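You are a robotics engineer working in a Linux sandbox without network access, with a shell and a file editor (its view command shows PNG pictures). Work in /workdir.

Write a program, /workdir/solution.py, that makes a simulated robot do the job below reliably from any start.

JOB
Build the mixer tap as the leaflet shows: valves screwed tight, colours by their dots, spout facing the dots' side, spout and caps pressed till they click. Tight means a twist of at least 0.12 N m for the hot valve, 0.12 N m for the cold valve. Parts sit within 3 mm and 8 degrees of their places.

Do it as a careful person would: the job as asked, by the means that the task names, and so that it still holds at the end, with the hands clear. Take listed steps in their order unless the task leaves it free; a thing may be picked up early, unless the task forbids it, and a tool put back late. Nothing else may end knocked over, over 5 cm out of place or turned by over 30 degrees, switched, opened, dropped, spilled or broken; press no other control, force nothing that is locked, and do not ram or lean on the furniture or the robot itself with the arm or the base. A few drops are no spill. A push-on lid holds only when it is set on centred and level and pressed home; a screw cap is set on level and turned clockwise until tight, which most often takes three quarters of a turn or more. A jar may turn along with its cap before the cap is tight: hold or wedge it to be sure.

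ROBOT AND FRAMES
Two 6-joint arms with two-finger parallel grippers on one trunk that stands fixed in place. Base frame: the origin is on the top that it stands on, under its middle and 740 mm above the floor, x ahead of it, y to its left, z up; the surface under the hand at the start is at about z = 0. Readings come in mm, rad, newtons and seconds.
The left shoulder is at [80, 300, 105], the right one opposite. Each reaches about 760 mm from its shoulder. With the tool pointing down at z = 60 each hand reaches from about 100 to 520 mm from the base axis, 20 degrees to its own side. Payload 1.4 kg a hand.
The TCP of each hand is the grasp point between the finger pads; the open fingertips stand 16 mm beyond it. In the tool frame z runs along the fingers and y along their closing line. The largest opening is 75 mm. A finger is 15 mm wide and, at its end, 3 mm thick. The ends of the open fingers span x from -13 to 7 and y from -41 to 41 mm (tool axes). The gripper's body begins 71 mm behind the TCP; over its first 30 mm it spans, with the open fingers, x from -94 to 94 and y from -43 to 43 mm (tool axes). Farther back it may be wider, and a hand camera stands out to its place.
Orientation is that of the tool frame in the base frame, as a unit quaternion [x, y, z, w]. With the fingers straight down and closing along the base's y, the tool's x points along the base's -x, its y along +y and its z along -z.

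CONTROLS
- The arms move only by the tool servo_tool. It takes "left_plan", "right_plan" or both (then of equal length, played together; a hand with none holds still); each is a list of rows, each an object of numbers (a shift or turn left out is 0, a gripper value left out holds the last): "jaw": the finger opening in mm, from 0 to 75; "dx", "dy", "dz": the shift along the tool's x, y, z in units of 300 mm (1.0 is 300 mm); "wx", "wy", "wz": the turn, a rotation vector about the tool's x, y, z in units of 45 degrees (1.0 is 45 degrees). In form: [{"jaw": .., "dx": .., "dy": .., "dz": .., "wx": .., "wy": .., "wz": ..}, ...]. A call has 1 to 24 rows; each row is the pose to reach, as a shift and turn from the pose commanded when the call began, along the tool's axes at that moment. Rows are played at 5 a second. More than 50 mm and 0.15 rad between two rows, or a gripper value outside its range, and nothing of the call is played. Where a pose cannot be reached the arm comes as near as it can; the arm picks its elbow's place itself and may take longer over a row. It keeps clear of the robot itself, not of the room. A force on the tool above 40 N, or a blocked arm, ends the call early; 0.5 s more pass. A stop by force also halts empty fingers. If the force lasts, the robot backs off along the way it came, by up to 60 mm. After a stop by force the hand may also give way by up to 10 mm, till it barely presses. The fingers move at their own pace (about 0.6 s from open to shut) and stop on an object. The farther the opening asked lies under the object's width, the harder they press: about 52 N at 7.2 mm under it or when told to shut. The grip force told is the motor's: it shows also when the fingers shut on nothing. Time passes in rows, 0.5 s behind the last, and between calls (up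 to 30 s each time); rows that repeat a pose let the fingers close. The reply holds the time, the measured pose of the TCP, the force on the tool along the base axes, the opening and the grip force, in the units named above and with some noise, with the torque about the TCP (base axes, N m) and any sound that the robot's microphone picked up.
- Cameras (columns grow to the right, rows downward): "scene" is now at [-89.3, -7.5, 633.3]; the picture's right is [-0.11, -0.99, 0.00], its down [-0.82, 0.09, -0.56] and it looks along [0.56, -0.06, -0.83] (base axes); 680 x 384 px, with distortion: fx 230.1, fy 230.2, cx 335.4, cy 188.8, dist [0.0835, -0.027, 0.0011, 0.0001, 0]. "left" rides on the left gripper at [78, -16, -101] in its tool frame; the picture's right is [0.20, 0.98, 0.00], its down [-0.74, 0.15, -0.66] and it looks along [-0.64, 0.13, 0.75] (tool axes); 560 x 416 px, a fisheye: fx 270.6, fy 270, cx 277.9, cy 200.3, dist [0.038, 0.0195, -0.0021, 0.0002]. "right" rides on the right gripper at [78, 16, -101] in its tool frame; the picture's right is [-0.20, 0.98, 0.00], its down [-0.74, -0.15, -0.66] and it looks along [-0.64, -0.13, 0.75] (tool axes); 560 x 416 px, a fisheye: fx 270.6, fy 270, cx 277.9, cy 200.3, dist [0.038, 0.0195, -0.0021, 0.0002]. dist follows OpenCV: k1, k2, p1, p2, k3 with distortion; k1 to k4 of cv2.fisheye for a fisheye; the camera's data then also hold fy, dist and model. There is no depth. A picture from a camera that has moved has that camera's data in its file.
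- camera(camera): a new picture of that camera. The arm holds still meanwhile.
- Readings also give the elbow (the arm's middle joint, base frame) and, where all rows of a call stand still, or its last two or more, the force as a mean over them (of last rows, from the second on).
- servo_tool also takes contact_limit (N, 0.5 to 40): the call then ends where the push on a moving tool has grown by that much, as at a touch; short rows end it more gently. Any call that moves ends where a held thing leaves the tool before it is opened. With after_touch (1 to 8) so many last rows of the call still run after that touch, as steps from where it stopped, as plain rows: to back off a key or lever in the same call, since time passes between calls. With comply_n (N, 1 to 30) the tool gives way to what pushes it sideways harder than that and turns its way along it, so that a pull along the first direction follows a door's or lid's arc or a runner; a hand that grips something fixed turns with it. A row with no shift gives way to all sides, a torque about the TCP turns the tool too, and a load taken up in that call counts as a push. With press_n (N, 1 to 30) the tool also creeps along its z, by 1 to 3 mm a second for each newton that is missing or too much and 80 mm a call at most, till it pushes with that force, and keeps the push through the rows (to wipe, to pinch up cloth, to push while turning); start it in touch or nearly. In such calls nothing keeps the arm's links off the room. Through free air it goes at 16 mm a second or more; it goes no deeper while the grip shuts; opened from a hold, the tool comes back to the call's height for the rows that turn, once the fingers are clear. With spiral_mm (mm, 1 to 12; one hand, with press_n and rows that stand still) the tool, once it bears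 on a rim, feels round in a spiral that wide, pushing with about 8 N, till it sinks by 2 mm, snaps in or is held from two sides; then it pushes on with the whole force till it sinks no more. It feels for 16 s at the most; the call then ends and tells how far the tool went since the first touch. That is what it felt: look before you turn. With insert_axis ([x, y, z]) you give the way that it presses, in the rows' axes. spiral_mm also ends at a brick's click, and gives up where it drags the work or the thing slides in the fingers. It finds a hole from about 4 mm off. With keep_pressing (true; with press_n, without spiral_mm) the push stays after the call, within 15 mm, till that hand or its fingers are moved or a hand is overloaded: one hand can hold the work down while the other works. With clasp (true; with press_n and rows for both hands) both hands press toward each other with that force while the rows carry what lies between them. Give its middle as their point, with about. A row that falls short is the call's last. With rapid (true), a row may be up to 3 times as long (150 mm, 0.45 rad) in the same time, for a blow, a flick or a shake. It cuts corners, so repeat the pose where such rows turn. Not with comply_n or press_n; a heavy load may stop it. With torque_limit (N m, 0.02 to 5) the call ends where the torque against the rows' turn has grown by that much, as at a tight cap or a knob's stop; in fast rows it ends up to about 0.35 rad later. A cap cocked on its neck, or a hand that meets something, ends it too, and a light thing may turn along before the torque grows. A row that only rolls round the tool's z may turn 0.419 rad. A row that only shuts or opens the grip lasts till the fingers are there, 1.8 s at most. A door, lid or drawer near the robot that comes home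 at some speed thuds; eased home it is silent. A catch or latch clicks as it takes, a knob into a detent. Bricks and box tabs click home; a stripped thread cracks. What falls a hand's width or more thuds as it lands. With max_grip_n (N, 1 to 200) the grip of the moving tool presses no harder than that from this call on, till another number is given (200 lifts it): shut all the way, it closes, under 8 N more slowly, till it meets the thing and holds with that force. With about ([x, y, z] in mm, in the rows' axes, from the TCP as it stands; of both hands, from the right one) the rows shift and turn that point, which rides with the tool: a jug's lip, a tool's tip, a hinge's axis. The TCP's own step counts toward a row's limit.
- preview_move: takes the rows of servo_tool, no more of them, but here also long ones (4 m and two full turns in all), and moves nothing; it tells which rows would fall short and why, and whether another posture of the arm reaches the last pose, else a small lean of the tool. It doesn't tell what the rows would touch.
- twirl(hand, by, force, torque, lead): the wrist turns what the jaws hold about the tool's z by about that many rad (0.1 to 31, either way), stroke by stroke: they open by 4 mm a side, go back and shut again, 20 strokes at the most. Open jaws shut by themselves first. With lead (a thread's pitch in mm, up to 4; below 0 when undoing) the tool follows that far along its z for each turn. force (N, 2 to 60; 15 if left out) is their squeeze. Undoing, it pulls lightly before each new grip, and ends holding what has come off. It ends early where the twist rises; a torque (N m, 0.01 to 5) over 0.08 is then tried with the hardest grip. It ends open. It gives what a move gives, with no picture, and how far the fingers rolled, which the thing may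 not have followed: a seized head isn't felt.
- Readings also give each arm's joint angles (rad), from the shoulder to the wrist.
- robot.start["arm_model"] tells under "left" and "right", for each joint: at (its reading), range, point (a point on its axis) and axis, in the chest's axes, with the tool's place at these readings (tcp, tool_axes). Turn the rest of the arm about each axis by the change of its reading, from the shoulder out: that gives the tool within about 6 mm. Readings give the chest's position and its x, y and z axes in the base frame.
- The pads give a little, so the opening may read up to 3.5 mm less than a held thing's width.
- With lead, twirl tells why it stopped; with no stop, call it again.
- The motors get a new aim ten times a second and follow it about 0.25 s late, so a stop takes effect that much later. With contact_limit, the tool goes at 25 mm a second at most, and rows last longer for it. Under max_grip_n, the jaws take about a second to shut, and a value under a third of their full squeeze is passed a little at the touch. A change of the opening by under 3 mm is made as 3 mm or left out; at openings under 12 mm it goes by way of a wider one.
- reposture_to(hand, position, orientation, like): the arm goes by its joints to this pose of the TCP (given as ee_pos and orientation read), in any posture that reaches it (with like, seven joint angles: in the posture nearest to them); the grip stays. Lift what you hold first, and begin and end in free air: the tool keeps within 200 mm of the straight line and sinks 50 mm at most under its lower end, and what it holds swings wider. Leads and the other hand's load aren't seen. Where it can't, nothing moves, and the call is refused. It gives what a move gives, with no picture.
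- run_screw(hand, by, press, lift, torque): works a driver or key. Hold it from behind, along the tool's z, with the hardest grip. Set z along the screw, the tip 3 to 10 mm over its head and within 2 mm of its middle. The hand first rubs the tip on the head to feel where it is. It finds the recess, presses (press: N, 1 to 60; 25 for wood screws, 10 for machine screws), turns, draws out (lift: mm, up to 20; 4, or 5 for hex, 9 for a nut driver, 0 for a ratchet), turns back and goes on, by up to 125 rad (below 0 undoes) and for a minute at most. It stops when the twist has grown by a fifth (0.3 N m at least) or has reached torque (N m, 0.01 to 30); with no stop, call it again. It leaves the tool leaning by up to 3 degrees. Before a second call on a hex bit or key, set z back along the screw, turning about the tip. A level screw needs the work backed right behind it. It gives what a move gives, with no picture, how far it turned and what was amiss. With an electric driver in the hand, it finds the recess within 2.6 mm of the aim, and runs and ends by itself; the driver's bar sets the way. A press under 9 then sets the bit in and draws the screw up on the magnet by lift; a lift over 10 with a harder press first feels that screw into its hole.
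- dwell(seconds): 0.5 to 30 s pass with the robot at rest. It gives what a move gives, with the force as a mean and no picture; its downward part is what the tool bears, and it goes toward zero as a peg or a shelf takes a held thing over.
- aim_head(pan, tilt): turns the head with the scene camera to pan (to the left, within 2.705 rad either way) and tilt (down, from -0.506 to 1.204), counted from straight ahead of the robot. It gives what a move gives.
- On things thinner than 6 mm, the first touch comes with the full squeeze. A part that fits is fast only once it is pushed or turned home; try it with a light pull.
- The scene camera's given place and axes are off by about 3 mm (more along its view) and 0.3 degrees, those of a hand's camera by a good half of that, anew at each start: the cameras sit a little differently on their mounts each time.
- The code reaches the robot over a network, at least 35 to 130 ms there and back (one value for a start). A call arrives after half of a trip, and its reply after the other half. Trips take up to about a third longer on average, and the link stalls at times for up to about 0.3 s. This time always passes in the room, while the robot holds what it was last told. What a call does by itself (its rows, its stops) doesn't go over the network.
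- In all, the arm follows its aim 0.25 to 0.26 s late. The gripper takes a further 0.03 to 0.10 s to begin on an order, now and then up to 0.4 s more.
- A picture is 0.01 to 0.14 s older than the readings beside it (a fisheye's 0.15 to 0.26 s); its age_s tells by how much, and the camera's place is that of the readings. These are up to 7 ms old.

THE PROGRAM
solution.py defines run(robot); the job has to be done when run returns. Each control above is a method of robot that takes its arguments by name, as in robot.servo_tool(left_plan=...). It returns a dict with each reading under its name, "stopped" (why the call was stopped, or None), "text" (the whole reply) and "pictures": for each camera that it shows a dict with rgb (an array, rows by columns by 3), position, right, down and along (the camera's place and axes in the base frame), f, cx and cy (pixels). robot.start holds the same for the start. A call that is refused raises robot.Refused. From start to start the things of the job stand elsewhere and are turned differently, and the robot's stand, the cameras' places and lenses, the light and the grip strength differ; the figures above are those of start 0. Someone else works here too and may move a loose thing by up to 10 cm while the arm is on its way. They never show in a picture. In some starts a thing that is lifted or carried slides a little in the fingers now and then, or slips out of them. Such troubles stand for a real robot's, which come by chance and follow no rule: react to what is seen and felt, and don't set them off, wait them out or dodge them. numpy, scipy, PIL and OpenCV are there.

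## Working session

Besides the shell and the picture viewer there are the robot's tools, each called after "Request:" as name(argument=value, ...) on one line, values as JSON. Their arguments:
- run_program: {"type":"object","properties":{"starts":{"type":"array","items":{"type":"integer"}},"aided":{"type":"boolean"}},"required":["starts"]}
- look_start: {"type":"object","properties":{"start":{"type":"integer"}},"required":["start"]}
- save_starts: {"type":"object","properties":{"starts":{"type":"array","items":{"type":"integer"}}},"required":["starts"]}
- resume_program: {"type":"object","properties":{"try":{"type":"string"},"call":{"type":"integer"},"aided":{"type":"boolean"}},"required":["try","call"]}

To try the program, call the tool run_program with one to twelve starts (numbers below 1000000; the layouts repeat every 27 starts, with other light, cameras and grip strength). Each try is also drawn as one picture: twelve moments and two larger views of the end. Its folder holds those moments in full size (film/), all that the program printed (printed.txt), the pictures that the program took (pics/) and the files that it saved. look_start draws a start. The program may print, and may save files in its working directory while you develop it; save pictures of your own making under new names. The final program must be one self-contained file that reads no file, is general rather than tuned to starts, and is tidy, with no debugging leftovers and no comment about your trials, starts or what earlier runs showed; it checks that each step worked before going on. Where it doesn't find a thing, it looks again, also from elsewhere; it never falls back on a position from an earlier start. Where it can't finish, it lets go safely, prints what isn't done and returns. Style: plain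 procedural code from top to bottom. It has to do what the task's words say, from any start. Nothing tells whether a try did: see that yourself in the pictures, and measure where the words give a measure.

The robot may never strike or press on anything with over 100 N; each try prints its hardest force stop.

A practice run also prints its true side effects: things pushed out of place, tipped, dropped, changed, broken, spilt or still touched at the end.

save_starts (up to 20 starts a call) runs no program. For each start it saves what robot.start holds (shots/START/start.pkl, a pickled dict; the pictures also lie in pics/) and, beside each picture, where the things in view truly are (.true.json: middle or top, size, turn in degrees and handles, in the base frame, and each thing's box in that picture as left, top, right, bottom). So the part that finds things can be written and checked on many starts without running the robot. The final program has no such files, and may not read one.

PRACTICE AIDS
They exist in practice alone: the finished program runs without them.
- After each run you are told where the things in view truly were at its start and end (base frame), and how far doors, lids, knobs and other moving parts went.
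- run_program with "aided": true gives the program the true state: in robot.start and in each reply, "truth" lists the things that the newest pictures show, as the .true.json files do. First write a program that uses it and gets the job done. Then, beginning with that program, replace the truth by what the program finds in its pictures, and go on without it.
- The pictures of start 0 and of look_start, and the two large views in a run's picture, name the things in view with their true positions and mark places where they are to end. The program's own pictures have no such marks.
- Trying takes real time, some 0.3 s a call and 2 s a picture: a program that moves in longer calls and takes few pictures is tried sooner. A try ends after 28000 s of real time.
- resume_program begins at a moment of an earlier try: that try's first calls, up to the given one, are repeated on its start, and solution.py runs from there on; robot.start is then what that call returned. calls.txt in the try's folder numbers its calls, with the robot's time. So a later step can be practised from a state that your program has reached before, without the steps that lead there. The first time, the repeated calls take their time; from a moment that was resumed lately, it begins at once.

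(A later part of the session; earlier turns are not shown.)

```bash
cd /workdir; cat src/k_handle.py src/z_run.py; cat dbg.py dbg_end.py
```

```text
# ------------------------------------------------------------------ taking up and letting go

GRIP = {"valve": 200, "cover": 30, "handle": 200, "cap": 200, "spout": 200}
PRESS = 4


def refit(picture, part):
    """Measures a loose part anew where it is expected. False if it doesn't show there.

    From straight above a cover looks much the same either way up, so after a fall both ways are tried."""
    kind, pose = part["kind"], part["pose"]
    either_way = kind == "cover" and kind in WORLD["fallen"] and abs(pose[1][2, 2]) > 0.7
    starts = [pose] + [with_middle(kind, middle(kind, pose), pose[1] @ rot(1, np.pi))] * int(either_way)
    searches = [(resting_doubt(kind, pose, 6 * wider, 2 * wider, 3 if kind == "valve" else 1), 20 * wider) for wider in (1, 2)]
    if part.get("in_stand"):
        searches = [(doubt(pose, pose[0], [2, 2, 1], [0.5, 0.5, 1]), 8)]
    elif kind == "spout":
        searches = [(doubt(pose, middle(kind, pose), 4, 2), 20)]
    for cov, reach in searches:
        fits = [seek_outline(picture, kind, part["side"], start, cov, table_solids(part), reach, 4) for start in starts]
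        fit = max(fits, key=lambda fit: fit["merit"] + 5 * (fit is fits[0]))
        if fit["share"] > LEAST_SHARE[kind] and fit["support"] > max(15, 0.75 * reach) and (kind != "spout" or fit["strain"] < 12):
            part["pose"] = fit["pose"]
            return True
    return False


def is_upturned(part):
    """Whether close views show a handle lying upside down: only on its underside is the hole chamfered."""
    contrasts, shifts = [], np.vstack([circle(r, 0, 8) for r in (0, 0.35, 0.7)])[:, None]
    for _ in range(5):
        picture = is_known(part) and len(contrasts) < 3 and look_at(part["pose"][0] + 17 * UP, 130, 200, part)
        if picture and refit(picture, part) and in_view(picture, part["pose"][0] + circle(12, 17, 8), 230).all():
            rings = [(part["pose"][0] + circle(r, 17, 24) + shifts).reshape(-1, 3) for r in (5.2, 7.6)]
            inner, outer = (sample(picture["image"], project(picture, P)).mean(1).reshape(len(shifts), -1) + 0.15 for P in rings)
            contrasts.append(np.abs(np.log(inner / outer)).mean(1).min())
    return sum(contrasts) > 0.115 * len(contrasts)


def grip_doubt(hand, slide, pivot):
    """Covariance of a held part that may have slid and pivoted between the pads by so much."""
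    tool = tool_pose(hand)
    return doubt(held_pose(hand), tool[0] + tool[1] @ PAD, np.array([1, 0.25, 1]) * slide, np.array([0.4, 1, 0.4]) * pivot, tool[1])


def measure_held(hand, picture, cov, blur=0, over=(np.zeros(3), np.eye(3))):
    """Corrects how the held part sits in the fingers, and returns the doubt left in that; None if it doesn't show.

    over: how the picture shows the surroundings shifted from where they are thought to be."""
    part, tool = ARM[hand]["held"], chain(over, tool_pose(hand))
    kind, own = part["kind"], picture["camera"] == hand

    def attempt(pivot, slack, reach, sunk=0):
        spin = rot(1, np.radians(pivot))
        start = shifted(chain(chain(tool, (PAD - spin @ PAD, spin)), part["in_hand"]), -sunk * UP)
        return refine(picture, kind, part["side"], start, cov + grip_doubt(hand, *slack), blur, table_solids(), reach)

    best = attempt(0, (0, 0), 10)
    pivoted = [attempt(pivot, (1.5, 4), 10) for pivot in (-18, -9, 9, 18) if kind == "valve" or kind == "handle" and own]
    slid = [attempt(0, (2, 3), 10, sunk) for sunk in (7, 14, 21) if kind in ("valve", "spout") and own]
    fits = [best] + [dict(fit, merit=fit["merit"] - 4 * (kind == "handle")) for fit in pivoted if fit]
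    fits += [dict(fit, merit=fit["merit"] - 18) for fit in slid if fit and fit["merit"] > 18]
    if not any(fits) and (own or kind == "spout"):
        fits = [attempt(0, (6, 7), 26)] + [attempt(pivot, (3, 5), 14) for pivot in (-28, -14, 14, 28) if kind != "spout"]
    best = max([fit for fit in fits if fit], key=lambda fit: fit["merit"] + 6 * (fit is best), default=None)
    if best:
        part["in_hand"] = chain(inverse(tool), best["pose"])
    return best and best["cov"]


def holding(hand):
    """Whether the part is still between the fingers. If it isn't, it will be searched for under the hand."""
    held = ARM[hand]["held"]
    if held and set_jaw(hand, 0, GRIP[held["kind"]]) < 3:
        ARM[hand]["held"] = None
        count_as_fallen(held, tool_pose(hand)[0])
    return ARM[hand]["held"] is not None


def still_there(part, hand):
    """Looks once more before a part is touched, and measures it anew if it shows well enough for that.

    One that was missed at this place before, and has since been seen not to have moved, isn't missed again."""
    picture, before = photograph(hand), part["pose"]
    note_fixtures(picture)
    shown = in_view(picture, load_balls(part["kind"], before)[:, :3], 400).mean() > 0.45
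    trusted = part.get("in_stand") or not shown or length(before[0] - part.get("missed_at", np.inf)) < 8
    there = (part.get("in_stand") or shown) and refit(picture, part) or trusted
    found = part["pose"]
    note_parts(picture)
    if there:
        part["pose"] = found
    else:
        part.update(range=999, missed_at=before[0])
        search_again(before[0])
    return there and is_known(part)


def needs_new_plan(part, shift):
    """Whether a part was just found too far off to go on. The arms may disagree on a far place, so each new plan allows more."""
    off = length(shift) > min(13 + 4 * part.get("replans", 0), 22)
    part["replans"] = part.get("replans", 0) + off
    return off


def close_in(hand, tool):
    """Brings the open fingers to a grasp along their own direction. False if something holds them off."""
    if not settle(hand, backed(tool, 22), 1):
        return False
    if lower(hand, tool, 6, -tool[1][:, 2], 8):
        return True
    ease_off(hand, read_pose(hand)[1])
    return length(tool_pose(hand)[0] - tool[0]) < 4.5


def lift(hand, tool):
    """Raises the gripped part with the tool going to this pose, and higher where it sags or slides. True if it is held."""
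    high = middle(ARM[hand]["held"]["kind"], chain(tool, ARM[hand]["held"]["in_hand"]))[2]
    for _ in range(3):
        slide(hand, tool, step=6)
        if not holding(hand):
            return False
        measure_held(hand, photograph(hand), grip_doubt(hand, 2, 3))
        short = high - middle(ARM[hand]["held"]["kind"], held_pose(hand))[2]
        tool = shifted(tool, short * UP)
        if short < 10 or joints_for(hand, tool)[1] < 0:
            break
    return True


def pick_up(part, plan):
    """Goes near a part, looks again, and takes it if it is still there. True when it is in the hand."""
    hand, kind, planned = plan["hand"], part["kind"], part["pose"]
    if not (park(OTHER[hand]) and reach(hand, backed(plan["tool"], plan["back"]), plan["jaw"]) and still_there(part, hand)):
        return False
    found = part["pose"]
    tool = chain(found, chain(inverse(planned), plan["tool"]))
    q, room = joints_for(hand, tool)
    if (needs_new_plan(part, tool[0] - plan["tool"][0]) or length(turn_vector(found[1] @ planned[1].T)) > 0.25 or room < 0
            or clearance(hand, q, plan["jaw"], obstacles(hand))[0, 1] < -1):
        return False
    if close_in(hand, tool):
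        narrowest, widest = (4, 50) if "spot" in plan else (plan["width"] - 6, plan["width"] + 4)
        if kind == "spout":
            narrowest, widest = plan["width"] - 1.8, plan["width"] + 1.8
        if narrowest < set_jaw(hand, 0, GRIP[kind]) < widest or kind == "handle" and abs(opening(hand) - plan["width"]) < 4:
            part.update(pose=None, in_hand=plan["in_hand"], gripped=plan["in_hand"],
                        width=max(plan["width"], opening(hand)), in_stand=False)
            ARM[hand]["held"] = part
            return lift(hand, shifted(tool, plan["lift"] * UP))
    ARM[hand]["barred"].append(q)
    set_jaw(hand, plan["jaw"])
    slide(hand, backed(tool, plan["back"]), fresh=True)
    part["range"] = 0 if part.get("in_stand") else 999
    return False


def drag(part, plan):
    """Goes near a part, looks again, sets the shut fingertips down lightly and draws them along the planned way."""
    hand, planned = plan["hand"], part["pose"]
    if not (park(OTHER[hand]) and reach(hand, shifted(plan["tool"], 26 * UP), 0) and still_there(part, hand)):
        return
    shift = chain(part["pose"], chain(inverse(planned), plan["tool"]))[0] - plan["tool"][0]
    tool = shifted(plan["tool"], shift)
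    if needs_new_plan(part, shift):
        return
    if settle(hand, shifted(tool, 8 * UP), 1):
        lower(hand, tool, patience=9)
        going = bear_down(hand, PRESS, np.zeros(3))
        for step in np.diff(plan["way"], axis=0):
            going = going and tool_pose(hand)[0][2] > tool[0][2] - 9 and bear_down(hand, PRESS, step)
        part["pose"] = plan["end"] if going else part["pose"]
    nudge(hand, 15 * UP, 8)
    slide(hand, shifted(tool_pose(hand), 15 * UP), fresh=True)
    part["range"] = 999


def let_go(hand, pose):
    """Opens the fingers and draws them back from the part, which now lies at this pose."""
    part, tool = ARM[hand]["held"], tool_pose(hand)
    set_jaw(hand, min(opening(hand) + 14, part["width"] + 12))
    ARM[hand]["held"] = None
    part["pose"] = pose
    slide(hand, backed(tool, 25), step=8, fresh=True)


def lower(hand, pose, step=3.0, up=UP, patience=3.5, guided=False, firm=22):
    """Lowers the tool to a pose in short steps; False if it is held up. Unless guided, it is steered at each step."""
    lag = 0
    while lag < patience and (lag < 1 or NOW[hand + "_ft_force"] @ up < firm):
        above = (tool_pose(hand)[0] - pose[0]) @ up
        if above < 0.6:
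            return True
        down = min(above, step)
        if not (nudge(hand, -down * up) if guided else slide(hand, shifted(pose, (above - down) * up), fresh=True)):
            return False
        lag = max(0, lag + max(down, 1.5) - above + (tool_pose(hand)[0] - pose[0]) @ up)
    return False


def tip_over(hand, axis):
    """Vaults a handle, which stands on one spoke with its axis this way, on over it, while it pivots in a light grip."""
    set_jaw(hand, 0, 8)
    for step in (0, 9.5, 9.5):
        bear_down(hand, PRESS, step * unit(axis * FLAT))


def put_down(hand, spot):
    """Lays the held part on a spot of the table."""
    part = ARM[hand]["held"]
    tool = chain(spot, inverse(part["gripped"]))
    if not (reach(hand, shifted(tool, 30 * UP)) and holding(hand)):
        return False
    picture = photograph(hand)
    measure_held(hand, picture, grip_doubt(hand, 2, 3))
    note_parts(picture)
    balls = load_balls(part["kind"], chain(tool, part["in_hand"]))
    if min((solid_distance(shape, balls[:, :3]) - balls[:, 3]).min() for shape in table_solids()) < 8:
        return False
    tool = shifted(tool, (0.5 - (balls[:, 2] - balls[:, 3]).min()) * UP)
    settle(hand, shifted(tool, 8 * UP), 2)
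    lower(hand, tool)
    on_edge = part["kind"] == "handle" and not is_upright(spot)
    if on_edge:
        tip_over(hand, spot[1][:, 2])
    let_go(hand, spot)
    if on_edge:
        count_as_fallen(part, spot[0] + 45 * spot[1][:, 2])
    elif not is_upright(spot):
        WORLD["fallen"].add(part["kind"])
    part["range"] = 999
    return True


def set_aside(hand):
    """Lays the held part on a bare spot nearby as it lay when it was taken, or failing that right under the hand."""
    for spare in (1, 2, 3, 5, 8, 12):
        if not holding(hand):
            return
        part = ARM[hand]["held"]
        poses = spot_poses(part["kind"], part["lay"])
        score = rate_places(hand, part["kind"], part["gripped"], part["width"], shifted(poses, spare * UP), 30, obstacles(hand), True)
        score -= length(poses[0] - tool_pose(hand)[0]) / 300 + RANDOM.random(len(score)) / 3
        if len(score) and score.max() > -50 and put_down(hand, some(poses, score.argmax())):
            return
    if holding(hand):
        part, axes = ARM[hand]["held"], read_pose(hand)[1]
        lower(hand, shifted(tool_pose(hand), -lowest_point(part["kind"], held_pose(hand))[2] * UP))
        ease_off(hand, axes)
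        let_go(hand, held_pose(hand))
        count_as_fallen(part, part["pose"][0])


def run(robot):
    NOW.update(robot.start, robot=robot)
    note_mounts(robot.start)
    for hand in SIDE:
        raise_arm(hand)
    left_over, square = list(STEPS), {}
    if survey_station() and survey_parts():
        while left_over and mount(*left_over[0]):
            kind, side = left_over.pop(0)
            for part in WORLD["parts"] if kind in CLICKING else ():
                if part["seated"] and part["kind"] == "handle" and side in (None, part["seated"][1]):
                    square[part["seated"][1]] = square_up(part)
        for hand in SIDE:
            set_aside(hand)
            park(hand)
    faults = [f"the {side} {kind}" if side else f"the {kind}" for kind, side in left_over]
    faults += [f"squaring the {side} handle" for side in square if not square[side]]
    print("Not done: " + ", ".join(faults) if faults else "The tap is built.")
import pickle,time,traceback,os
np.set_printoptions(precision=1,suppress=True,linewidth=170)
KINDS={'valve cover':'cover','cross handle':'handle','hot valve':'valve','cold valve':'valve','index cap':'cap','spout':'spout'}
SHOTS=[]; TRUTH={'calls':0,'depth':0,'tag':[]}
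def log(*a):
    with open('log.txt','a') as f: print('%4d'%TRUTH['calls'],' '*TRUTH['depth'],*a,file=f)
def state():
    return dict(now={k:v for k,v in NOW.items() if k not in('robot','pictures','heard','arm_model')},call=TRUTH['calls'],
        arm={h:dict(ARM[h],held=ARM[h]['held'] and dict(ARM[h]['held']),barred=list(ARM[h]['barred'])) for h in SIDE},world=dict(WORLD,fixtures=dict(WORLD['fixtures']),parts=[dict(p) for p in WORLD['parts']],board_views=[]))
_photograph=photograph
def photograph(camera):
    p=_photograph(camera); d=dict(NOW['pictures'][camera]); d['jpg']=cv2.imencode('.png',d.pop('rgb'))[1]
    with open('shots.pkl','ab') as f: pickle.dump(dict(state(),camera=camera,data=d,tag='/'.join(TRUTH['tag'])),f)
    return p
_call=call
def call(name,**k):
    TRUTH['calls']+=1; r=_call(name,**k); t=r['text']
    if r['stopped'] or 'out of reach' in t: log('STOP',r['stopped'],[l[:200] for l in t.split('\n') if 'out of reach' in l] or (t[:200] if r['stopped']=='refused' else ''))
    if r['stopped'] and name=='servo_tool': log('  at stop',[(where(h),NOW[h+'_moment']) for h in SIDE if h+'_plan' in k])
    if 'press_n' in k: log('PRESS',('spiral' if 'spiral_mm' in k else k['press_n']),where([h for h in SIDE if h+'_plan' in k][0]),[l[:200] for l in t.split('\n') if not l.startswith(('left','right','chest','head','t:','truth'))])
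    for l in t.split('\n'):
        if any(w in l.lower() for w in('sound','click','thud','crack','heard')): log('SOUND',l[:200])
    return r
def brief(v):
        if 'blur' in v: return '[%.2f, %.3f, %.1f]'%(v['high'],v['yaw'],np.degrees(v['blur']))
        if 'share' in v and 'merit' in v: return 'fit %.2f/%d'%(v['share'],v['support'])
        if 'way' in v: return 'plan %s drag s%.1f g%.1f tool %s lean %d y_z %.2f shift %s'%(v['hand'],v['score'],v['gain'],v['tool'][0],np.degrees(np.arccos(-v['tool'][1][2,2])),v['tool'][1][2,1],v['way'][-1])
        if 'tool' in v: return 'plan %s w%d j%d s%.1f tool %s lean %d%s'%(v['hand'],v['width'],v['jaw'],v['score'],v['tool'][0],np.degrees(np.arccos(-v['tool'][1][2,2])),' spot %s'%v['spot'][0] if 'spot' in v else '')
        if 'kind' in v: return '%s %s %s'%(v['side'] or '',v['kind'],brief(v['pose']))
        return 'pic' if 'camera' in v else 'dict'
    if isinstance(v,tuple) and len(v)==2 and isinstance(v[1],np.ndarray) and v[1].shape==(3,3): return '%s t%.0f'%(v[0],np.degrees(tilt_of(v[1])))
    if isinstance(v,(list,tuple)): return '['+', '.join(brief(x) for x in v[:6])+']'
    return '%.2f'%v if isinstance(v,float) else str(v)
def traced(name,enter=False,extra=None):
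    fn=globals()[name]
    def w(*a,**k):
        s=' '.join(brief(x) for x in a)
        if enter: log(name,s)
        TRUTH['depth']+=1; TRUTH['tag'].append(name)
        try: r=fn(*a,**k)
        finally: TRUTH['depth']-=1; TRUTH['tag'].pop()
        log(name if enter else name+' '+s,'->',brief(r),extra(*a) if extra else ''); return r
    globals()[name]=w
_set_jaw=set_jaw
def set_jaw(hand,jaw,force=200):
    w=_set_jaw(hand,jaw,force)
    if jaw==0 and 'screw_down' not in TRUTH['tag']: log('grip %.1f'%w,where(hand))
    return w
def true_of(kind): return [(t['centre'],t['yaw'],t['tilt']) for t in NOW.get('truth',[]) if KINDS.get(t['name'])==kind]
def held_note(pic):
    h=ARM[pic['camera']]['held']; d=chain(inverse(h['gripped']),h['in_hand']); G=h['gripped'][1]
    return 'shift %s turn %s'%(h['in_hand'][0]+h['in_hand'][1][:,2]*10-h['gripped'][0]-G[:,2]*10,np.degrees(G@turn_vector(d[1])))
def where(hand,*a):
    return 'at %s F %s w %.1f'%(tool_pose(hand)[0],np.array(NOW[hand+'_ft_force']),opening(hand))
for n in('mount','look_on_seat','square_up','take_again','turn_by','back_out','press_again','drag','pick_up','put_down','put_in_place','screw_down','inspect','feed'): traced(n,True)
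for n in('survey_station','survey_parts','is_upturned','plan_for','refit','off_seat','stroke_plan','look_at'): traced(n)
traced('calibrate',extra=lambda h:(ARM[h]['calibrated'],np.degrees(ARM[h]['fix'][:6])))
def tnote(h):
    k=ARM[h]['held'] and ARM[h]['held']['kind']; b=WORLD['board']
    return ['%s y%d t%d'%(chain(inverse(b),(np.array(c),np.eye(3)))[0],(y-np.degrees(yaw_of(b[1]))+180)%360-180,t) for c,y,t in true_of(k or 'spout') if length((np.array(c)-tool_pose(h)[0])*FLAT)<70]
_watch=watch
def watch(h,p,m):
    r=_watch(h,p,m); log('watch ->',r,'eye %s'%chain(inverse(WORLD['board']),true_camera(OTHER[h],joints(OTHER[h])))[0].round()); return r
_observe=observe
def observe(h,camera,board,cov):
    r=_observe(h,camera,board,cov); l=chain(inverse(board),held_pose(h))
    log('observe','own' if h==camera else 'oth','->','None' if r is None else 'sd %.1f'%least_sure(r)[0],TRUTH['b'],'foot',l[0],'t%.1f y%.1f'%(np.degrees(tilt_of(l[1])),np.degrees(yaw_of(l[1]))),*tnote(h)); return r
_measure_held=measure_held
def measure_held(h,pic,*a):
    g=ARM[h]['held']['in_hand']; r=_measure_held(h,pic,*a); n=ARM[h]['held']['in_hand']
    if 'feed' not in TRUTH['tag']: log('measure_held ->',r is not None,'shift',n[0]-g[0],'turn',np.degrees(turn_vector(n[1]@g[1].T)))
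    return r
traced('lower',extra=where); traced('press_home',True,extra=where); traced('face_front',True,extra=lambda h,p:tnote(h))
_board_in=board_in
def board_in(pic):
    r=_board_in(pic); TRUTH['b']='b?' if r[0] is WORLD['board'] else 'b%.1f'%least_sure(carried(r[1],61*UP))[0]; return r
_send=send
def send(hand,*a,**k):
    r=_send(hand,*a,**k)
    if TRUTH['tag'][-1:]==['press_home'] and not NOW['clicked']: log('push',where(hand),'turn',np.degrees(turn_vector(read_pose(hand)[1]@ARM[hand]['aim'][1].T)) if ARM[hand]['aim'] else '')
    return r
_mount=mount
def mount(*a):
    with open('state_%s_%s.pkl'%(a[0],a[1] if len(a)<3 else 'loose'),'wb') as f: pickle.dump((ARM,WORLD,TRUTH['calls']),f)
    log('parts',[brief(p) for p in loose_parts()]); return _mount(*a)
def resume(robot,path,step):
    A,W,c=pickle.load(open('/workdir/runs/%s/state_%s_%s.pkl'%(path,*step),'rb')); NOW.update(robot.start,robot=robot); ARM.update(A); WORLD.update(W); TRUTH['calls']=c
    if 'left_ee_pos' not in NOW: call('dwell',seconds=.5)
    return STEPS[STEPS.index(step):]
def resume_at(robot,path,call_no):
    with open('/workdir/runs/%s/shots.pkl'%path,'rb') as f:
        while True:
            s=pickle.load(f)
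            if s['call']>=call_no: break
    assert s['call']==call_no,s['call']
    NOW.update(robot.start,robot=robot); ARM.update(s['arm']); WORLD.update(s['world']); TRUTH['calls']=call_no
    for h in SIDE:
        if ARM[h]['held']: ARM[h]['held']=[p for p in WORLD['parts'] if p['pose'] is None][0]
    if 'left_ee_pos' not in NOW: call('dwell',seconds=.5)
_nudge=nudge
def nudge(hand,shift,*a,**k):
    if TRUTH['tag'][-1:]==['feed']: log('nudge_up')
    return _nudge(hand,shift,*a,**k)

traced('coax',True,extra=lambda h,*a:where(h))
_bear=bear
def bear(hand,*a):
    r=_bear(hand,*a)
    if TRUTH['tag'][-1:]==['coax']: log('bear',where(hand))
    return r
_run=run
def run(robot):
    try: _run(robot)
    except Exception: log(traceback.format_exc()); print(traceback.format_exc()[-600:])
    log('cpu',time.process_time())
```

```bash
cd /workdir; ls runs/078_start168; grep -n "mount valve cold" runs/078_start168/log.txt | head; awk '$1>=205' runs/078_start168/log.txt | cut -c1-220 | head -120
```

```text
calls.txt
film
film.png
log.txt
pics
printed.txt
shots.pkl
solution.py
state_valve_cold.pkl
state_valve_hot.pkl
93: 212  mount valve cold
 [ 0.3  0.2 -0.9]
 [-1.   0.1 -0.3]]
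 208    STOP stopped in row 19 (left hand): the torque grew by the amount asked; the commanded pose is now the measured one 
 208      at stop [('at [408.3 204.8  80.5] F [-2.8  1.  -0.3] w 21.1', [0.02, -0.05, -0.03])]
 209    STOP stopped in row 2 (left hand): the torque grew by the amount asked; the commanded pose is now the measured one 
 209      at stop [('at [408.2 204.8  80.6] F [-2.5  1.8  0.3] w 21.3', [-0.01, -0.02, 0.06])]
 211   screw_down -> True 
 212   off_seat pic hot valve [412.8 202.6  42. ] t0 -> [0.19, -0.001, 5.0] 
 212  mount -> True 
 212  parts [' spout [ 321.  -100.2    7. ] t0', ' handle [224.1 252.6  -0. ] t0', ' handle [321.2 295.5  -0.3] t0', 'hot cap [185.8  70.8   0.9] t0', ' cover [459.3 330.7  -0.5] t1', 'cold cap [444.9 421.2   0.2] t0', '
 212  mount valve cold
 212   plan_for [cold valve [748.6 155.4  14.5] t97] cold -> [cold valve [748.6 155.4  14.5] t97, plan left drag s7.5 g4.7 tool [685.7 124.   13.3] lean 45 y_z -0.71 shift [ 17.9 -16.3   0. ]] 
 212   drag cold valve [748.6 155.4  14.5] t97 plan left drag s7.5 g4.7 tool [685.7 124.   13.3] lean 45 y_z -0.71 shift [ 17.9 -16.3   0. ]
 215    refit pic cold valve [748.6 155.4  14.5] t97 -> True 
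 220    lower left [684.9 123.3  13. ] t135 -> True at [685.1 123.4  11.8] F [1.7 0.  0.2] w 0.0
 221    PRESS 4 at [686.5 122.1  10.1] F [0.3 1.2 5.3] w 0.0 []
 222    PRESS 4 at [694.6 117.7   9.7] F [-7.5  3.4  5.5] w 0.0 []
 223    PRESS 4 at [697.6 115.2   9.8] F [-6.9  5.1  5.1] w 0.0 []
 224    PRESS 4 at [700.9 112.8   9.1] F [-14.7   6.   10. ] w 0.0 []
 225    PRESS 4 at [703.6 110.7   9.8] F [-7.   5.3  6.1] w 0.0 []
 226    PRESS 4 at [707.4 107.9   9.3] F [-7.7  3.4  6.6] w 0.0 []
 228   drag -> None 
 228   inspect cold valve [740.6 160.3  14.5] t97
 230    look_at [729.3 127.5  10. ] 150 240 cold valve [740.6 160.3  14.5] t97 -> pic 
 230   inspect -> None 
 230   plan_for [cold valve [745.4 161.4  14.7] t97] cold -> [cold valve [745.4 161.4  14.7] t97, plan left w46 j62 s-3.5 tool [723.7 145.2  25.4] lean 51 spot [632.1 163.   15.9]] 
 230   pick_up cold valve [745.4 161.4  14.7] t97 plan left w46 j62 s-3.5 tool [723.7 145.2  25.4] lean 51 spot [632.1 163.   15.9]
 240    lower left [723.7 145.2  25.4] t129 6 [-0.8  0.2  0.6] 8 -> True at [724.  145.5  23.5] F [ 4.9 -0.2 -0.2] w 61.8
 241    grip 0.0 at [723.6 145.6  24.6] F [-2.9  0.9 -0.4] w 0.0
 243   pick_up -> False 
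 243   inspect cold valve [745.4 161.4  14.7] t97
 246    look_at [732.4 129.2  10.3] 150 240 cold valve [745.4 161.4  14.7] t97 -> pic 
 246   inspect -> None 
 246   plan_for [cold valve [746.  117.3  15. ] t97] cold -> [cold valve [746.  117.3  15. ] t97, plan left drag s-0.9 g0.9 tool [759.  115.7  29.7] lean 68 y_z -0.93 shift [-77.3  20.7   0. ]] 
 246   drag cold valve [746.  117.3  15. ] t97 plan left drag s-0.9 g0.9 tool [759.  115.7  29.7] lean 68 y_z -0.93 shift [-77.3  20.7   0. ]
 248    refit pic cold valve [746.  117.3  15. ] t97 -> True 
 259    lower left [761.9 118.7  30.1] t111 -> False at [762.2 118.8  31.2] F [ 6.  -1.3  0.1] w 0.0
 260    PRESS 4 at [764.9 116.9  28.3] F [ 4.1 -0.3  2.7] w 0.0 []
 261    PRESS 4 at [750.5 121.9  26.7] F [ 6.5 -2.   5.8] w 0.0 []
 262    PRESS 4 at [730.  126.9  20.1] F [ 7.  -1.8  5. ] w 0.0 []
 264   drag -> None 
 264   inspect cold valve [749.  120.1  15.3] t97
 266    look_at [782.1 109.6  11. ] 150 240 cold valve [749.  120.1  15.3] t97 -> pic 
 266   inspect -> None 
 266   plan_for [cold valve [747.9 124.   14.7] t97] cold -> [cold valve [747.9 124.   14.7] t97, plan left drag s0.1 g1.3 tool [762.5 122.9  30.7] lean 68 y_z -0.87 shift [-69.3  40.    0. ]] 
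 266   drag cold valve [747.9 124.   14.7] t97 plan left drag s0.1 g1.3 tool [762.5 122.9  30.7] lean 68 y_z -0.87 shift [-69.3  40.    0. ]
 268    refit pic cold valve [747.9 124.   14.7] t97 -> True 
 273    lower left [766.9 121.7  30.5] t111 -> False at [768.2 121.6  43.5] F [-2.9  0.6  3.2] w 0.0
 274    PRESS 4 at [769.1 119.9  30.5] F [ 2.7 -0.2  3.3] w 0.0 []
 275    PRESS 4 at [759.4 130.1  27.1] F [ 6.4 -0.1  5.9] w 0.0 []
 276    PRESS 4 at [740.5 141.8  15.8] F [ 7.6 -1.7  6.4] w 0.0 []
 278   drag -> None 
 278   inspect cold valve [752.5 122.6  14.4] t96
 280    look_at [784.5 109.   10.5] 150 240 cold valve [752.5 122.6  14.4] t96 -> pic 
 282    look_at [784.5 109.   10.5] 200 300.00 cold valve [752.5 122.6  14.4] t96 -> pic 
 282   inspect -> None 
 282   plan_for [cold valve [739.7 110.1  14.6] t97] cold -> [cold valve [739.7 110.1  14.6] t97, plan left drag s0.2 g1.3 tool [756.4 118.4  31.5] lean 64 y_z -0.86 shift [-69.3  40.    0. ]] 
 282   drag cold valve [739.7 110.1  14.6] t97 plan left drag s0.2 g1.3 tool [756.4 118.4  31.5] lean 64 y_z -0.86 shift [-69.3  40.    0. ]
 284    refit pic cold valve [739.7 110.1  14.6] t97 -> True 
 293    lower left [758.9 118.9  31.9] t116 -> False at [759.  118.9  32.8] F [-7.7  1.6  1.2] w 0.0
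 294    PRESS 4 at [761.9 117.1  30.3] F [-0.5 -0.1  4.6] w 0.0 []
 295    PRESS 4 at [749.7 124.8  29. ] F [ 5.4 -1.3  5.4] w 0.0 []
 296    PRESS 4 at [729.4 140.5   7.5] F [ 7.9 -1.4  3.6] w 0.0 []
 298   drag -> None 
 298   inspect cold valve [742.3 110.7  14.8] t96
 300    look_at [777.1 109.7  11.1] 150 240 cold valve [742.3 110.7  14.8] t96 -> pic 
 300   inspect -> None 
 300   plan_for [cold valve [743.  101.8  15.2] t97] cold -> [None, None] 
 300   inspect cold valve [743.  101.8  15.2] t97
 302    look_at [777.2 107.3  10.9] 150 240 cold valve [743.  101.8  15.2] t97 -> pic 
 302   inspect -> None 
 302   plan_for [cold valve [741.9 102.3  15.1] t97] cold -> [None, None] 
 302   inspect cold valve [741.9 102.3  15.1] t97
 304    look_at [776.2 107.8  10.6] 150 240 cold valve [741.9 102.3  15.1] t97 -> pic 
 304   inspect -> None 
 304   plan_for [cold valve [746.1 104.7  14.8] t97] cold -> [None, None] 
 304   inspect cold valve [746.1 104.7  14.8] t97
 307    look_at [780.4 110.5  10.7] 150 240 cold valve [746.1 104.7  14.8] t97 -> pic 
 307   inspect -> None 
 307   plan_for [cold valve [740.6 103.   16. ] t97] cold -> [None, None] 
 307   inspect cold valve [740.6 103.   16. ] t97
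 310    look_at [774.9 108.3  11.5] 150 240 cold valve [740.6 103.   16. ] t97 -> pic 
 312    look_at [774.9 108.3  11.5] 200 300.00 cold valve [740.6 103.   16. ] t97 -> pic 
 312   inspect -> None 
 312   plan_for [cold valve [742.3 105.5  15. ] t97] cold -> [None, None] 
 312   inspect cold valve [742.3 105.5  15. ] t97
 315    look_at [776.6 110.6  10.6] 150 240 cold valve [742.3 105.5  15. ] t97 -> pic 
 315   inspect -> None 
 315   plan_for [cold valve [741.2 102.8  15.4] t97] cold -> [None, None] 
 315   inspect cold valve [741.2 102.8  15.4] t97
 317    look_at [775.6 107.9  11. ] 150 240 cold valve [741.2 102.8  15.4] t97 -> pic 
 317   inspect -> None 
 317   plan_for [cold valve [741.5 104.7  15.6] t97] cold -> [None, None] 
 317   inspect cold valve [741.5 104.7  15.6] t97
 319    look_at [775.9 109.8  11.1] 150 240 cold valve [741.5 104.7  15.6] t97 -> pic 
 319   inspect -> None 
 319   plan_for [cold valve [741.  106.6  15.9] t98] cold -> [None, None] 
 319   inspect cold valve [741.  106.6  15.9] t98
 321    look_at [775.5 110.3  11. ] 150 240 cold valve [741.  106.6  15.9] t98 -> pic 
 321   inspect -> None 
 321   plan_for [cold valve [742.7 101.8  16. ] t97] cold -> [None, None] 
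 321  mount -> False 
 323  cpu 148.847642885
```

```bash
cd /workdir; cat viz.py; cat t_sp.py; cat sub.py; cat src/b_space.py
```

```text
from off import *
from mont import mont
def shots(run):
    out=[]
    with open(f'/workdir/runs/{run}/shots.pkl','rb') as f:
        while True:
            try: s=pickle.load(f)
            except EOFError: return out
            if isinstance(s,list): return s
            out.append(s)
def at(S,call): return min(S,key=lambda s:abs(s['call']-call))
def restore(s):
    NOW.clear(); NOW.update(s['now'])
    for h in SIDE: ARM[h].update(s['arm'][h])
    WORLD.update(s['world'])
    d=dict(s['data'])
    if 'rgb' not in d: d['rgb']=cv2.imdecode(d['jpg'],1)
    return develop(s['camera'],d)
def all_truth(S):
    return list({(t['name'],tuple(t['centre'])):t for s in S for t in s['now'].get('truth',[])}.values())
def crop(pic,centre,half=40,scale=5,marks=(),gain=1.0):
    u,v=project(pic,centre); k=scale
    M=np.array([[k,0,-k*(u-half)],[0,k,-k*(v-half)]],float)
    im=cv2.warpAffine(np.clip(pic['rgb'][...,::-1]*gain,0,255).astype(np.uint8),M,(int(2*half*k),int(2*half*k)),flags=cv2.INTER_CUBIC)
    for uv,col in marks:
        for p in uv: cv2.circle(im,(int(round((M[0,0]*p[0]+M[0,2])*4)),int(round((M[1,1]*p[1]+M[1,2])*4))),4,col,-1,cv2.LINE_AA,2)
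    return im
def run(robot):
    resume(robot,'076_start153',('spout',None))
    part,plan=plan_for(find_parts('spout',None,1),None); hand=plan['hand']; part['lay']=part['pose']; WORLD['misses']=0; NOW['clicked']=False
    pick_up(part,plan)
    for k in range(5):
        WORLD['misses']=0
        score, seat = best_seat(hand, 'spout', None, part["in_hand"], part["width"], obstacles(hand))
        print(feed(hand, chain(inverse(WORLD["board"]), seat)),WORLD['misses'])
        if NOW['clicked']: break
        nudge(hand,35*UP)
def _p(f): return '/workdir/src/'+f+('' if f.endswith('.py') else '.py')
def sub(f,a,b,n=1):
    s=open(_p(f)).read(); assert a in s,(f,a); open(_p(f),'w').write(s.replace(a,b) if n==0 else s.replace(a,b,n))
def swap(f,start,end,new):
    s=open(_p(f)).read(); a=s.index(start); b=s.index(end,a+1) if end else len(s); open(_p(f),'w').write(s[:a]+new+s[b:])
# ------------------------------------------------------------------ shapes

# A part's frame has its origin under its foot and z along its axis. The spout's outlet lies toward -y.
# The board's frame has x from the red dot to the blue one, and the dots toward -y.
SOCKET_X = {"hot": -75.0, "cold": 75.0, None: 0.0}
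SOCKET_TOP = 61.0
STEPS = [(kind, side) for kind in ("valve", "cover", "handle", "cap") for side in ("hot", "cold")] + [("spout", None)]
SEAT_Z = {"valve": 42.0, "cover": 62.0, "handle": 88.5, "cap": 106.5, "spout": 43.0}
STEM_TOP = 112.0
BLOCK_HOLES = (-40.0, 40.0)
HOLE_FLOOR = 7.0
ARC_CENTRE = np.array([0, -45, 105.2])
SPOUT_ARC = ARC_CENTRE + rot(0, np.linspace(0, np.pi, 19)) @ [0, 45, 0]
SPOUT_LINE = np.vstack([[0, 0, 35], SPOUT_ARC[::3], [0, -90, 80.6]])
MIDDLES = {"valve": 35 * UP, "cover": 13 * UP, "handle": 8.5 * UP, "cap": 6 * UP, "spout": np.array([0, -35, 80.0])}
# The height of a part's middle when it lies on its side, and its tilt then.
ON_SIDE = {"cover": (18.3, 90), "cap": (9.3, 90), "spout": (12.7, 93)}


def middle(kind, pose):
    return pose[0] + pose[1] @ MIDDLES[kind]


def with_middle(kind, point, axes):
    return point - axes @ MIDDLES[kind], axes


def on_side(kind, spot, yaw, way):
    """The pose of a part that has tipped over one way or the other on a spot of the table."""
    height, tilt = ON_SIDE[kind]
    return with_middle(kind, spot + height * UP, rot(2, yaw) @ rot(1, way * np.radians(tilt)))


def is_upright(pose):
    return tilt_of(pose[1]) < 0.5


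def solid(centre, half, R=np.eye(3), radius=0.0):
    """A box, grown by a radius across its z: also an upright cylinder."""
    return np.asarray(centre, float), np.asarray(half, float), R, float(radius)


def rod(a, b, radius):
    a, b = np.asarray(a, float), np.asarray(b, float)
    return solid((a + b) / 2, [0, 0, length(b - a) / 2], turn_onto(UP, b - a), radius)


def column(low, high, radius, x=0.0, y=0.0):
    return solid([x, y, (low + high) / 2], [0, 0, (high - low) / 2], radius=radius)


def moved(solids, pose):
    return [(pose[0] + pose[1] @ c, half, pose[1] @ R, radius) for c, half, R, radius in solids]


def solid_distance(shape, P):
    centre, half, R, radius = shape
    q = np.abs((P - centre) @ R) - half
    x, y, z = q[..., 0], q[..., 1], q[..., 2]
    across = np.hypot(np.maximum(x, 0), np.maximum(y, 0)) + np.minimum(np.maximum(x, y), 0) - radius
    return np.hypot(np.maximum(across, 0), np.maximum(z, 0)) + np.minimum(np.maximum(across, z), 0)


SOLIDS = {
    "valve": [column(0, 19, 9), column(19, 34, 12), column(34, 46, 6.5), column(46, 70, 3.2)],
    "cover": [column(0, 18, 18.5), column(18, 26, 14)],
    "handle": [column(0, 17, 11), rod([-29, 0, 8.5], [29, 0, 8.5], 6), rod([0, -29, 8.5], [0, 29, 8.5], 6)],
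    "cap": [column(0, 12.5, 9.5)],
    "spout": [column(0, 19.5, 10), column(19.5, 36, 16)] + [rod(a, b, 10) for a, b in zip(SPOUT_LINE, SPOUT_LINE[1:])],
    "board": [solid([0, 0, 7.5], [134.5, 54.4, 7.5]), solid([0, 0, 25.5], [100, 26, 10.5])]
             + [column(30, SOCKET_TOP, 19, x) for x in SOCKET_X.values()],
    "block": [solid([0, 0, 13], [75, 30, 13])],
    "stand": [solid([0, 0, 13], [35, 30, 13]), solid([0, -68, 3], [19.5, 39, 3]), column(0, 82, 8, 0, -90)],
    "leaflet": [solid([0, -24, 130], [210, 10, 150], rot(0, -0.468)), solid([0, 25, 50], [210, 72, 50]),
                solid([0, 35, 160], [210, 42, 70])],
    "wall": [solid([0, 300, 400], [2000, 300, 600])],
}
# Balls (x, y, z, radius) that fill a part while it is carried.
BALLS = {
    "valve": np.array([[0, 0, z, r] for z, r in ((6, 9), (14, 9), (26, 12), (40, 7), (52, 5), (65, 5))], float),
    "cover": np.array([[x, y, 11, 11] for x, y in ((8, 0), (-8, 0), (0, 8), (0, -8))] + [[0, 0, 14, 13]], float),
    "handle": np.array([[x, y, 8.5, 8] for x, y in ((0, 0), (22, 0), (-22, 0), (0, 22), (0, -22))], float),
    "cap": np.array([[x, y, 6, 6] for x, y in ((4, 0), (-4, 0), (0, 4), (0, -4))], float),
    "spout": np.array([[0, 0, 9, 10], [0, 0, 26, 16], [0, 0, 55, 11], [0, 0, 80, 11], [0, -90, 85, 12]]
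                      + [[*p, 12] for p in SPOUT_LINE[1:-1]], float),
}
POST = [column(0, 35, 50), column(0, 110, 38), rod([-3, 0, 100], [-180, 0, 640], 22)]
HEAD = [column(600, 720, 60, -130)]
FINGER = np.array([(x, r, z, r) for z, r, back, count in (
    (14.5, 1.5, -11, 4), (9, 2, -18, 5), (2, 2.5, -25, 5), (-6, 3.5, -33, 5), (-15, 5, -42, 4), (-26, 7, -54, 4),
    (-38, 10, -74, 4), (-52, 14, -99, 4)) for x in np.linspace(5 - r, back + r, count)])
ARM_RADII = np.array([39.0] * 5 + [37.0] * 5 + [45.0, 37.0, 37.0, 37.0])


def tool_balls(hand, jaw):
    """Balls that fill the fingers, the gripper's body and the camera, in the tool frame."""
    finger, s = FINGER + [0, jaw / 2, 0, 0], SIDE[hand]
    body = [(x, y, -72, 12) for x in (-90, -65, -37, -9) for y in (-39, -13, 13, 39)]
    body += [(-44, 0, z, 31) for z in (-100, -125, -150, -175)] + [(-86, 0, -95, 18), (85, -17 * s, -105, 18)]
    body += [(85 - d, -17 * s * (1 - d / 130), -105 - 0.15 * d, 7) for d in (22, 36, 50, 64, 78, 92)]
    return np.vstack([finger, finger * [1, -1, 1, 1], body])


def arm_balls(hand, q, fix=None):
    fix = ARM[hand]["fix"] if fix is None else fix
    pose, (shoulder, elbow, wrist, knuckle, link) = forward(hand, q + fix[:6])
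    knee = wrist - 245 * (link @ rot(1, -q[..., 3]))[..., 2]
    points = [shoulder + t * (elbow - shoulder) for t in (0.2, 0.4, 0.6, 0.8, 1)]
    points += [knee + t * (wrist - knee) for t in (0, 0.2, 0.4, 0.6, 0.8, 1)]
    points += [wrist + 35 * link[..., 2], knuckle - 55 * link[..., 0], knuckle - 78 * link[..., 0]]
    share = np.linspace(0, 1, len(points))[:, None]
    return shifted(pose, fix[6:9]), np.stack(points, -2) + share * fix[6:9]


def arm_mount(hand):
    return [column(0, 150, 68, *arm_foot(hand)[:2]), solid(arm_foot(hand), [48, 118, 62])]


def hand_solids(hand):
    """The gripper's body and fingers, in the tool frame."""
    return [solid([-46, 0, -122], [54, 60, 74])] + [
        solid([5 - wide, sign * (opening(hand) / 2 + thick), z], [wide, thick, high]) for sign in (-1, 1)
        for wide, thick, z, high in ((12, 2, 8, 8), (21, 4, -9, 9), (40, 10, -33, 15))]


def arm_solids(hand, q):
    tool, A = arm_balls(hand, q)
    camera = rod([0, 0, -115], [104, -17 * SIDE[hand], -105], 22)
    return ([rod(A[0], A[4], 40), rod(A[5], A[10], 42), rod(A[10], A[13], 45)] + moved(hand_solids(hand) + [camera], tool)
            + [solid(a, [0, 0, 40], radius=40) for a in A[[4, 5, 10, 13]]])


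def held_pose(hand):
    return chain(tool_pose(hand), ARM[hand]["held"]["in_hand"])


def held_solids(hands=SIDE):
    return [s for hand in hands if ARM[hand]["held"] for s in moved(SOLIDS[ARM[hand]["held"]["kind"]], held_pose(hand))]


def table_solids(*without):
    """The fixtures and every part that is not in a hand, less the parts and fixtures' poses named."""
    things = [(name.split()[0], pose, pose) for name, pose in WORLD["fixtures"].items()]
    things += [(part["kind"], part["pose"], part) for part in WORLD["parts"] if part["pose"]]
    return [s for kind, pose, thing in things if not any(thing is w for w in without) for s in moved(SOLIDS[kind], pose)]


def obstacles(hand, *without, other=None):
    """All that an arm has to keep clear of besides the post, with the other arm at these joint readings or where it is."""
    other = joints(OTHER[hand]) if other is None else other
    return table_solids(*without) + arm_mount(OTHER[hand]) + arm_solids(OTHER[hand], other) + held_solids([OTHER[hand]])


def load_balls(kind, in_hand):
    balls = BALLS[kind].copy()
    balls[:, :3] = in_hand[0] + balls[:, :3] @ in_hand[1].T
    return balls


def least_gap(P, radii, solids):
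    """For each row of balls, the least gap to the solids near it."""
    gap, low, high = np.full(len(P), 999.0), P.min(1) - 90, P.max(1) + 90
    for shape in solids:
        extent = np.abs(shape[2]) @ (shape[1] + shape[3] * FLAT)
        near = np.nonzero(((low < shape[0] + extent) & (high > shape[0] - extent)).all(1))[0]
        if len(near):
            gap[near] = np.minimum(gap[near], (solid_distance(shape, P[near]) - radii).min(1))
    return gap


def body_gap(hand, tool, radii, arm):
    """The least gap between the balls of a tool and of its arm, the arm's mount and the post."""
    few = np.r_[0, 2 * len(FINGER) - 1, 2 * len(FINGER):2 * len(FINGER) + 16:3, 2 * len(FINGER) + 16:len(radii)]
    return np.min([least_gap(tool, radii, POST + HEAD + arm_mount(hand)), least_gap(arm, ARM_RADII + 20, POST + HEAD),
                   (length(tool[:, few, None] - arm[:, None, :8]) - radii[few, None] - ARM_RADII[:8]).min((1, 2))], 0)


def clearance(hand, q, jaw, solids, load=None, slack=0.01, on_table=False):
    """The tool's height over the table, and the arm's least gap to all else. slack widens the tool far from the TCP.

    The robot guards its body by the motors' readings, and can't steer the wrist across the arm's upright axis."""
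    q, bare = np.atleast_2d(q), tool_balls(hand, jaw)
    balls = bare if load is None else np.vstack([bare, load])
    (p, R), arm = arm_balls(hand, q)
    tool, radii = p[:, None] + balls[:, :3] @ R.transpose(0, 2, 1), balls[:, 3] + slack * length(balls[:, :3])
    height = (tool[..., 2] - radii + 4 * on_table * (np.arange(len(balls)) < 2 * len(FINGER))).min(1)
    gap = body_gap(hand, tool, radii, arm)
    near = gap < 70
    if near.any():
        (p, R), links = arm_balls(hand, q[near], np.zeros(15))
        gap[near] = np.minimum(gap[near], body_gap(hand, p[:, None] + bare[:, :3] @ R.transpose(0, 2, 1), bare[:, 3], links) - 7)
    out = ((forward(hand, q)[1][3] - arm_foot(hand)) * rot(2, -SIDE[hand] * q[:, 0])[..., 0]).sum(1)
    gaps = [gap, out - 30, (arm[..., 2] - ARM_RADII).min(1), least_gap(tool, radii, solids), least_gap(arm, ARM_RADII, solids)]
    return np.c_[height, np.min(gaps, 0)]


# ------------------------------------------------------------------ paths through free air

LEVERS = np.array([600, 550, 450, 260, 200, 130.0])
RANDOM = np.random.default_rng(1)


def joint_line(a, b):
    count = int(np.ceil(np.abs((b - a) * LEVERS).sum() / 20)) + 1
    return a + np.linspace(0, 1, count + 1)[:, None] * (b - a)


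def way_cost(hand, corners):
    """The length of the tool's way, which counts for more high up and at the table's edge."""
    Q = np.vstack([joint_line(a, b) for a, b in zip(corners, corners[1:])])
    P = true_pose(hand, Q)[0]
    steps = length(np.diff(P, axis=0)) + 0.25 * length(np.diff(Q, axis=0) * LEVERS)
    return steps @ (1 + P[1:, 2] / 120 + 3 * ~on_table(P[1:], 80)) + 25 * len(corners)


def search_path(start, goal, free):
    """Joins two postures by two random trees through postures that are free. None if they don't meet."""
    def grow(tree, toward, limit):
        i = np.argmin(length((np.array(tree[0]) - toward) * LEVERS))
        Q = joint_line(tree[0][i], toward)
        good = free(Q[:limit])
        count = len(good) if good.all() else np.argmin(good) - 1
        if count < 2:
            return False, None
        tree[0].append(Q[count - 1])
        tree[1].append(i)
        return count == len(Q), Q[count - 1]

    low = np.maximum(JOINT_LOW + 0.1, np.minimum(start, goal) - 0.9)
    high = np.minimum(JOINT_HIGH - 0.1, np.maximum(start, goal) + 0.9)
    low[2] = max(low[2], FORE_BEND + 0.2)
    trees = [([start], [-1]), ([goal], [-1])]
    for step in range(700):
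        tree, other = trees[step % 2], trees[1 - step % 2]
        nearby = tree[0][RANDOM.integers(len(tree[0]))] + RANDOM.normal(0, 0.2, 6)
        new = grow(tree, RANDOM.uniform(low, high) if step % 3 else np.clip(nearby, low, high), 25)[1]
        if new is not None and grow(other, new, None)[0]:
            break
    else:
        return None
    halves = []
    for nodes, parents in trees:
        i, half = len(nodes) - 1, []
        while i >= 0:
            half.append(nodes[i])
            i = parents[i]
        halves.append(half)
    return halves[0][::-1] + halves[1][1:]


def cut_corners(path, joined):
    for _ in range(30):
        if len(path) > 2:
            i, j = np.sort(RANDOM.choice(len(path) - 1, 2, replace=False))
            a, b = (path[k] + RANDOM.random() * (path[k + 1] - path[k]) for k in (i, j))
            if joined(a, b):
                path = path[:i + 1] + [a, b] + path[j + 1:]
    corners, i = path[:1], 0
    while i < len(path) - 1:
        i = next((j for j in range(len(path) - 1, i + 1, -1) if joined(path[i], path[j])), i + 1)
        corners.append(path[i])
    return corners


def draw_tight(hand, path, joined):
    """Moves and adds corners wherever that makes a path shorter and lower."""
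    cost = way_cost(hand, path)
    for _ in range(400):
        i = RANDOM.integers(1, len(path))
        j = i + (i < len(path) - 1 and RANDOM.random() < 0.8)
        halfway = (path[i - 1] + path[j]) / 2
        corner = halfway + (path[i] - halfway) * (j - i) * RANDOM.uniform(0.6, 1.1) + RANDOM.normal(0, RANDOM.uniform(5, 50) / LEVERS)
        trial = path[:i] + [corner] + path[j:]
        trial_cost = way_cost(hand, trial)
        if trial_cost < cost - 2 and joint_room(hand, corner) > 0.08 and joined(path[i - 1], corner) and joined(corner, path[j]):
            path, cost = trial, trial_cost
    return path


def plan_path(hand, start, goal, jaw, solids, load, margin, slack):
    """Corners of a joint path that keeps the margin, or near its ends what gap the ends have. A load is carried short and low."""
    ends = np.array([start, goal])
    end_gaps = clearance(hand, ends, jaw, solids, load, slack)

    def free(Q):
        near_ends = (end_gaps - 1.5 + length((Q[:, None] - ends) * LEVERS)[..., None] * [0.3, 0.12]).min(1)
        return (clearance(hand, Q, jaw, solids, load, slack) >= np.minimum([margin + WORLD["clutter"], margin], near_ends)).all(1)

    def joined(a, b):
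        Q = joint_line(a, b)
        return free(Q[2::5]).all() and free(Q).all() if len(Q) > 12 else free(Q).all()

    paths = [[start, goal]] if joined(start, goal) else []
    for _ in range(0 if paths else 1 if load is None else 4):
        path = search_path(start, goal, free)
        if not path:
            break
        paths.append(cut_corners(path, joined))
    path = min(paths, key=lambda path: way_cost(hand, path), default=None)
    return path if load is None or not path else draw_tight(hand, path, joined)
```

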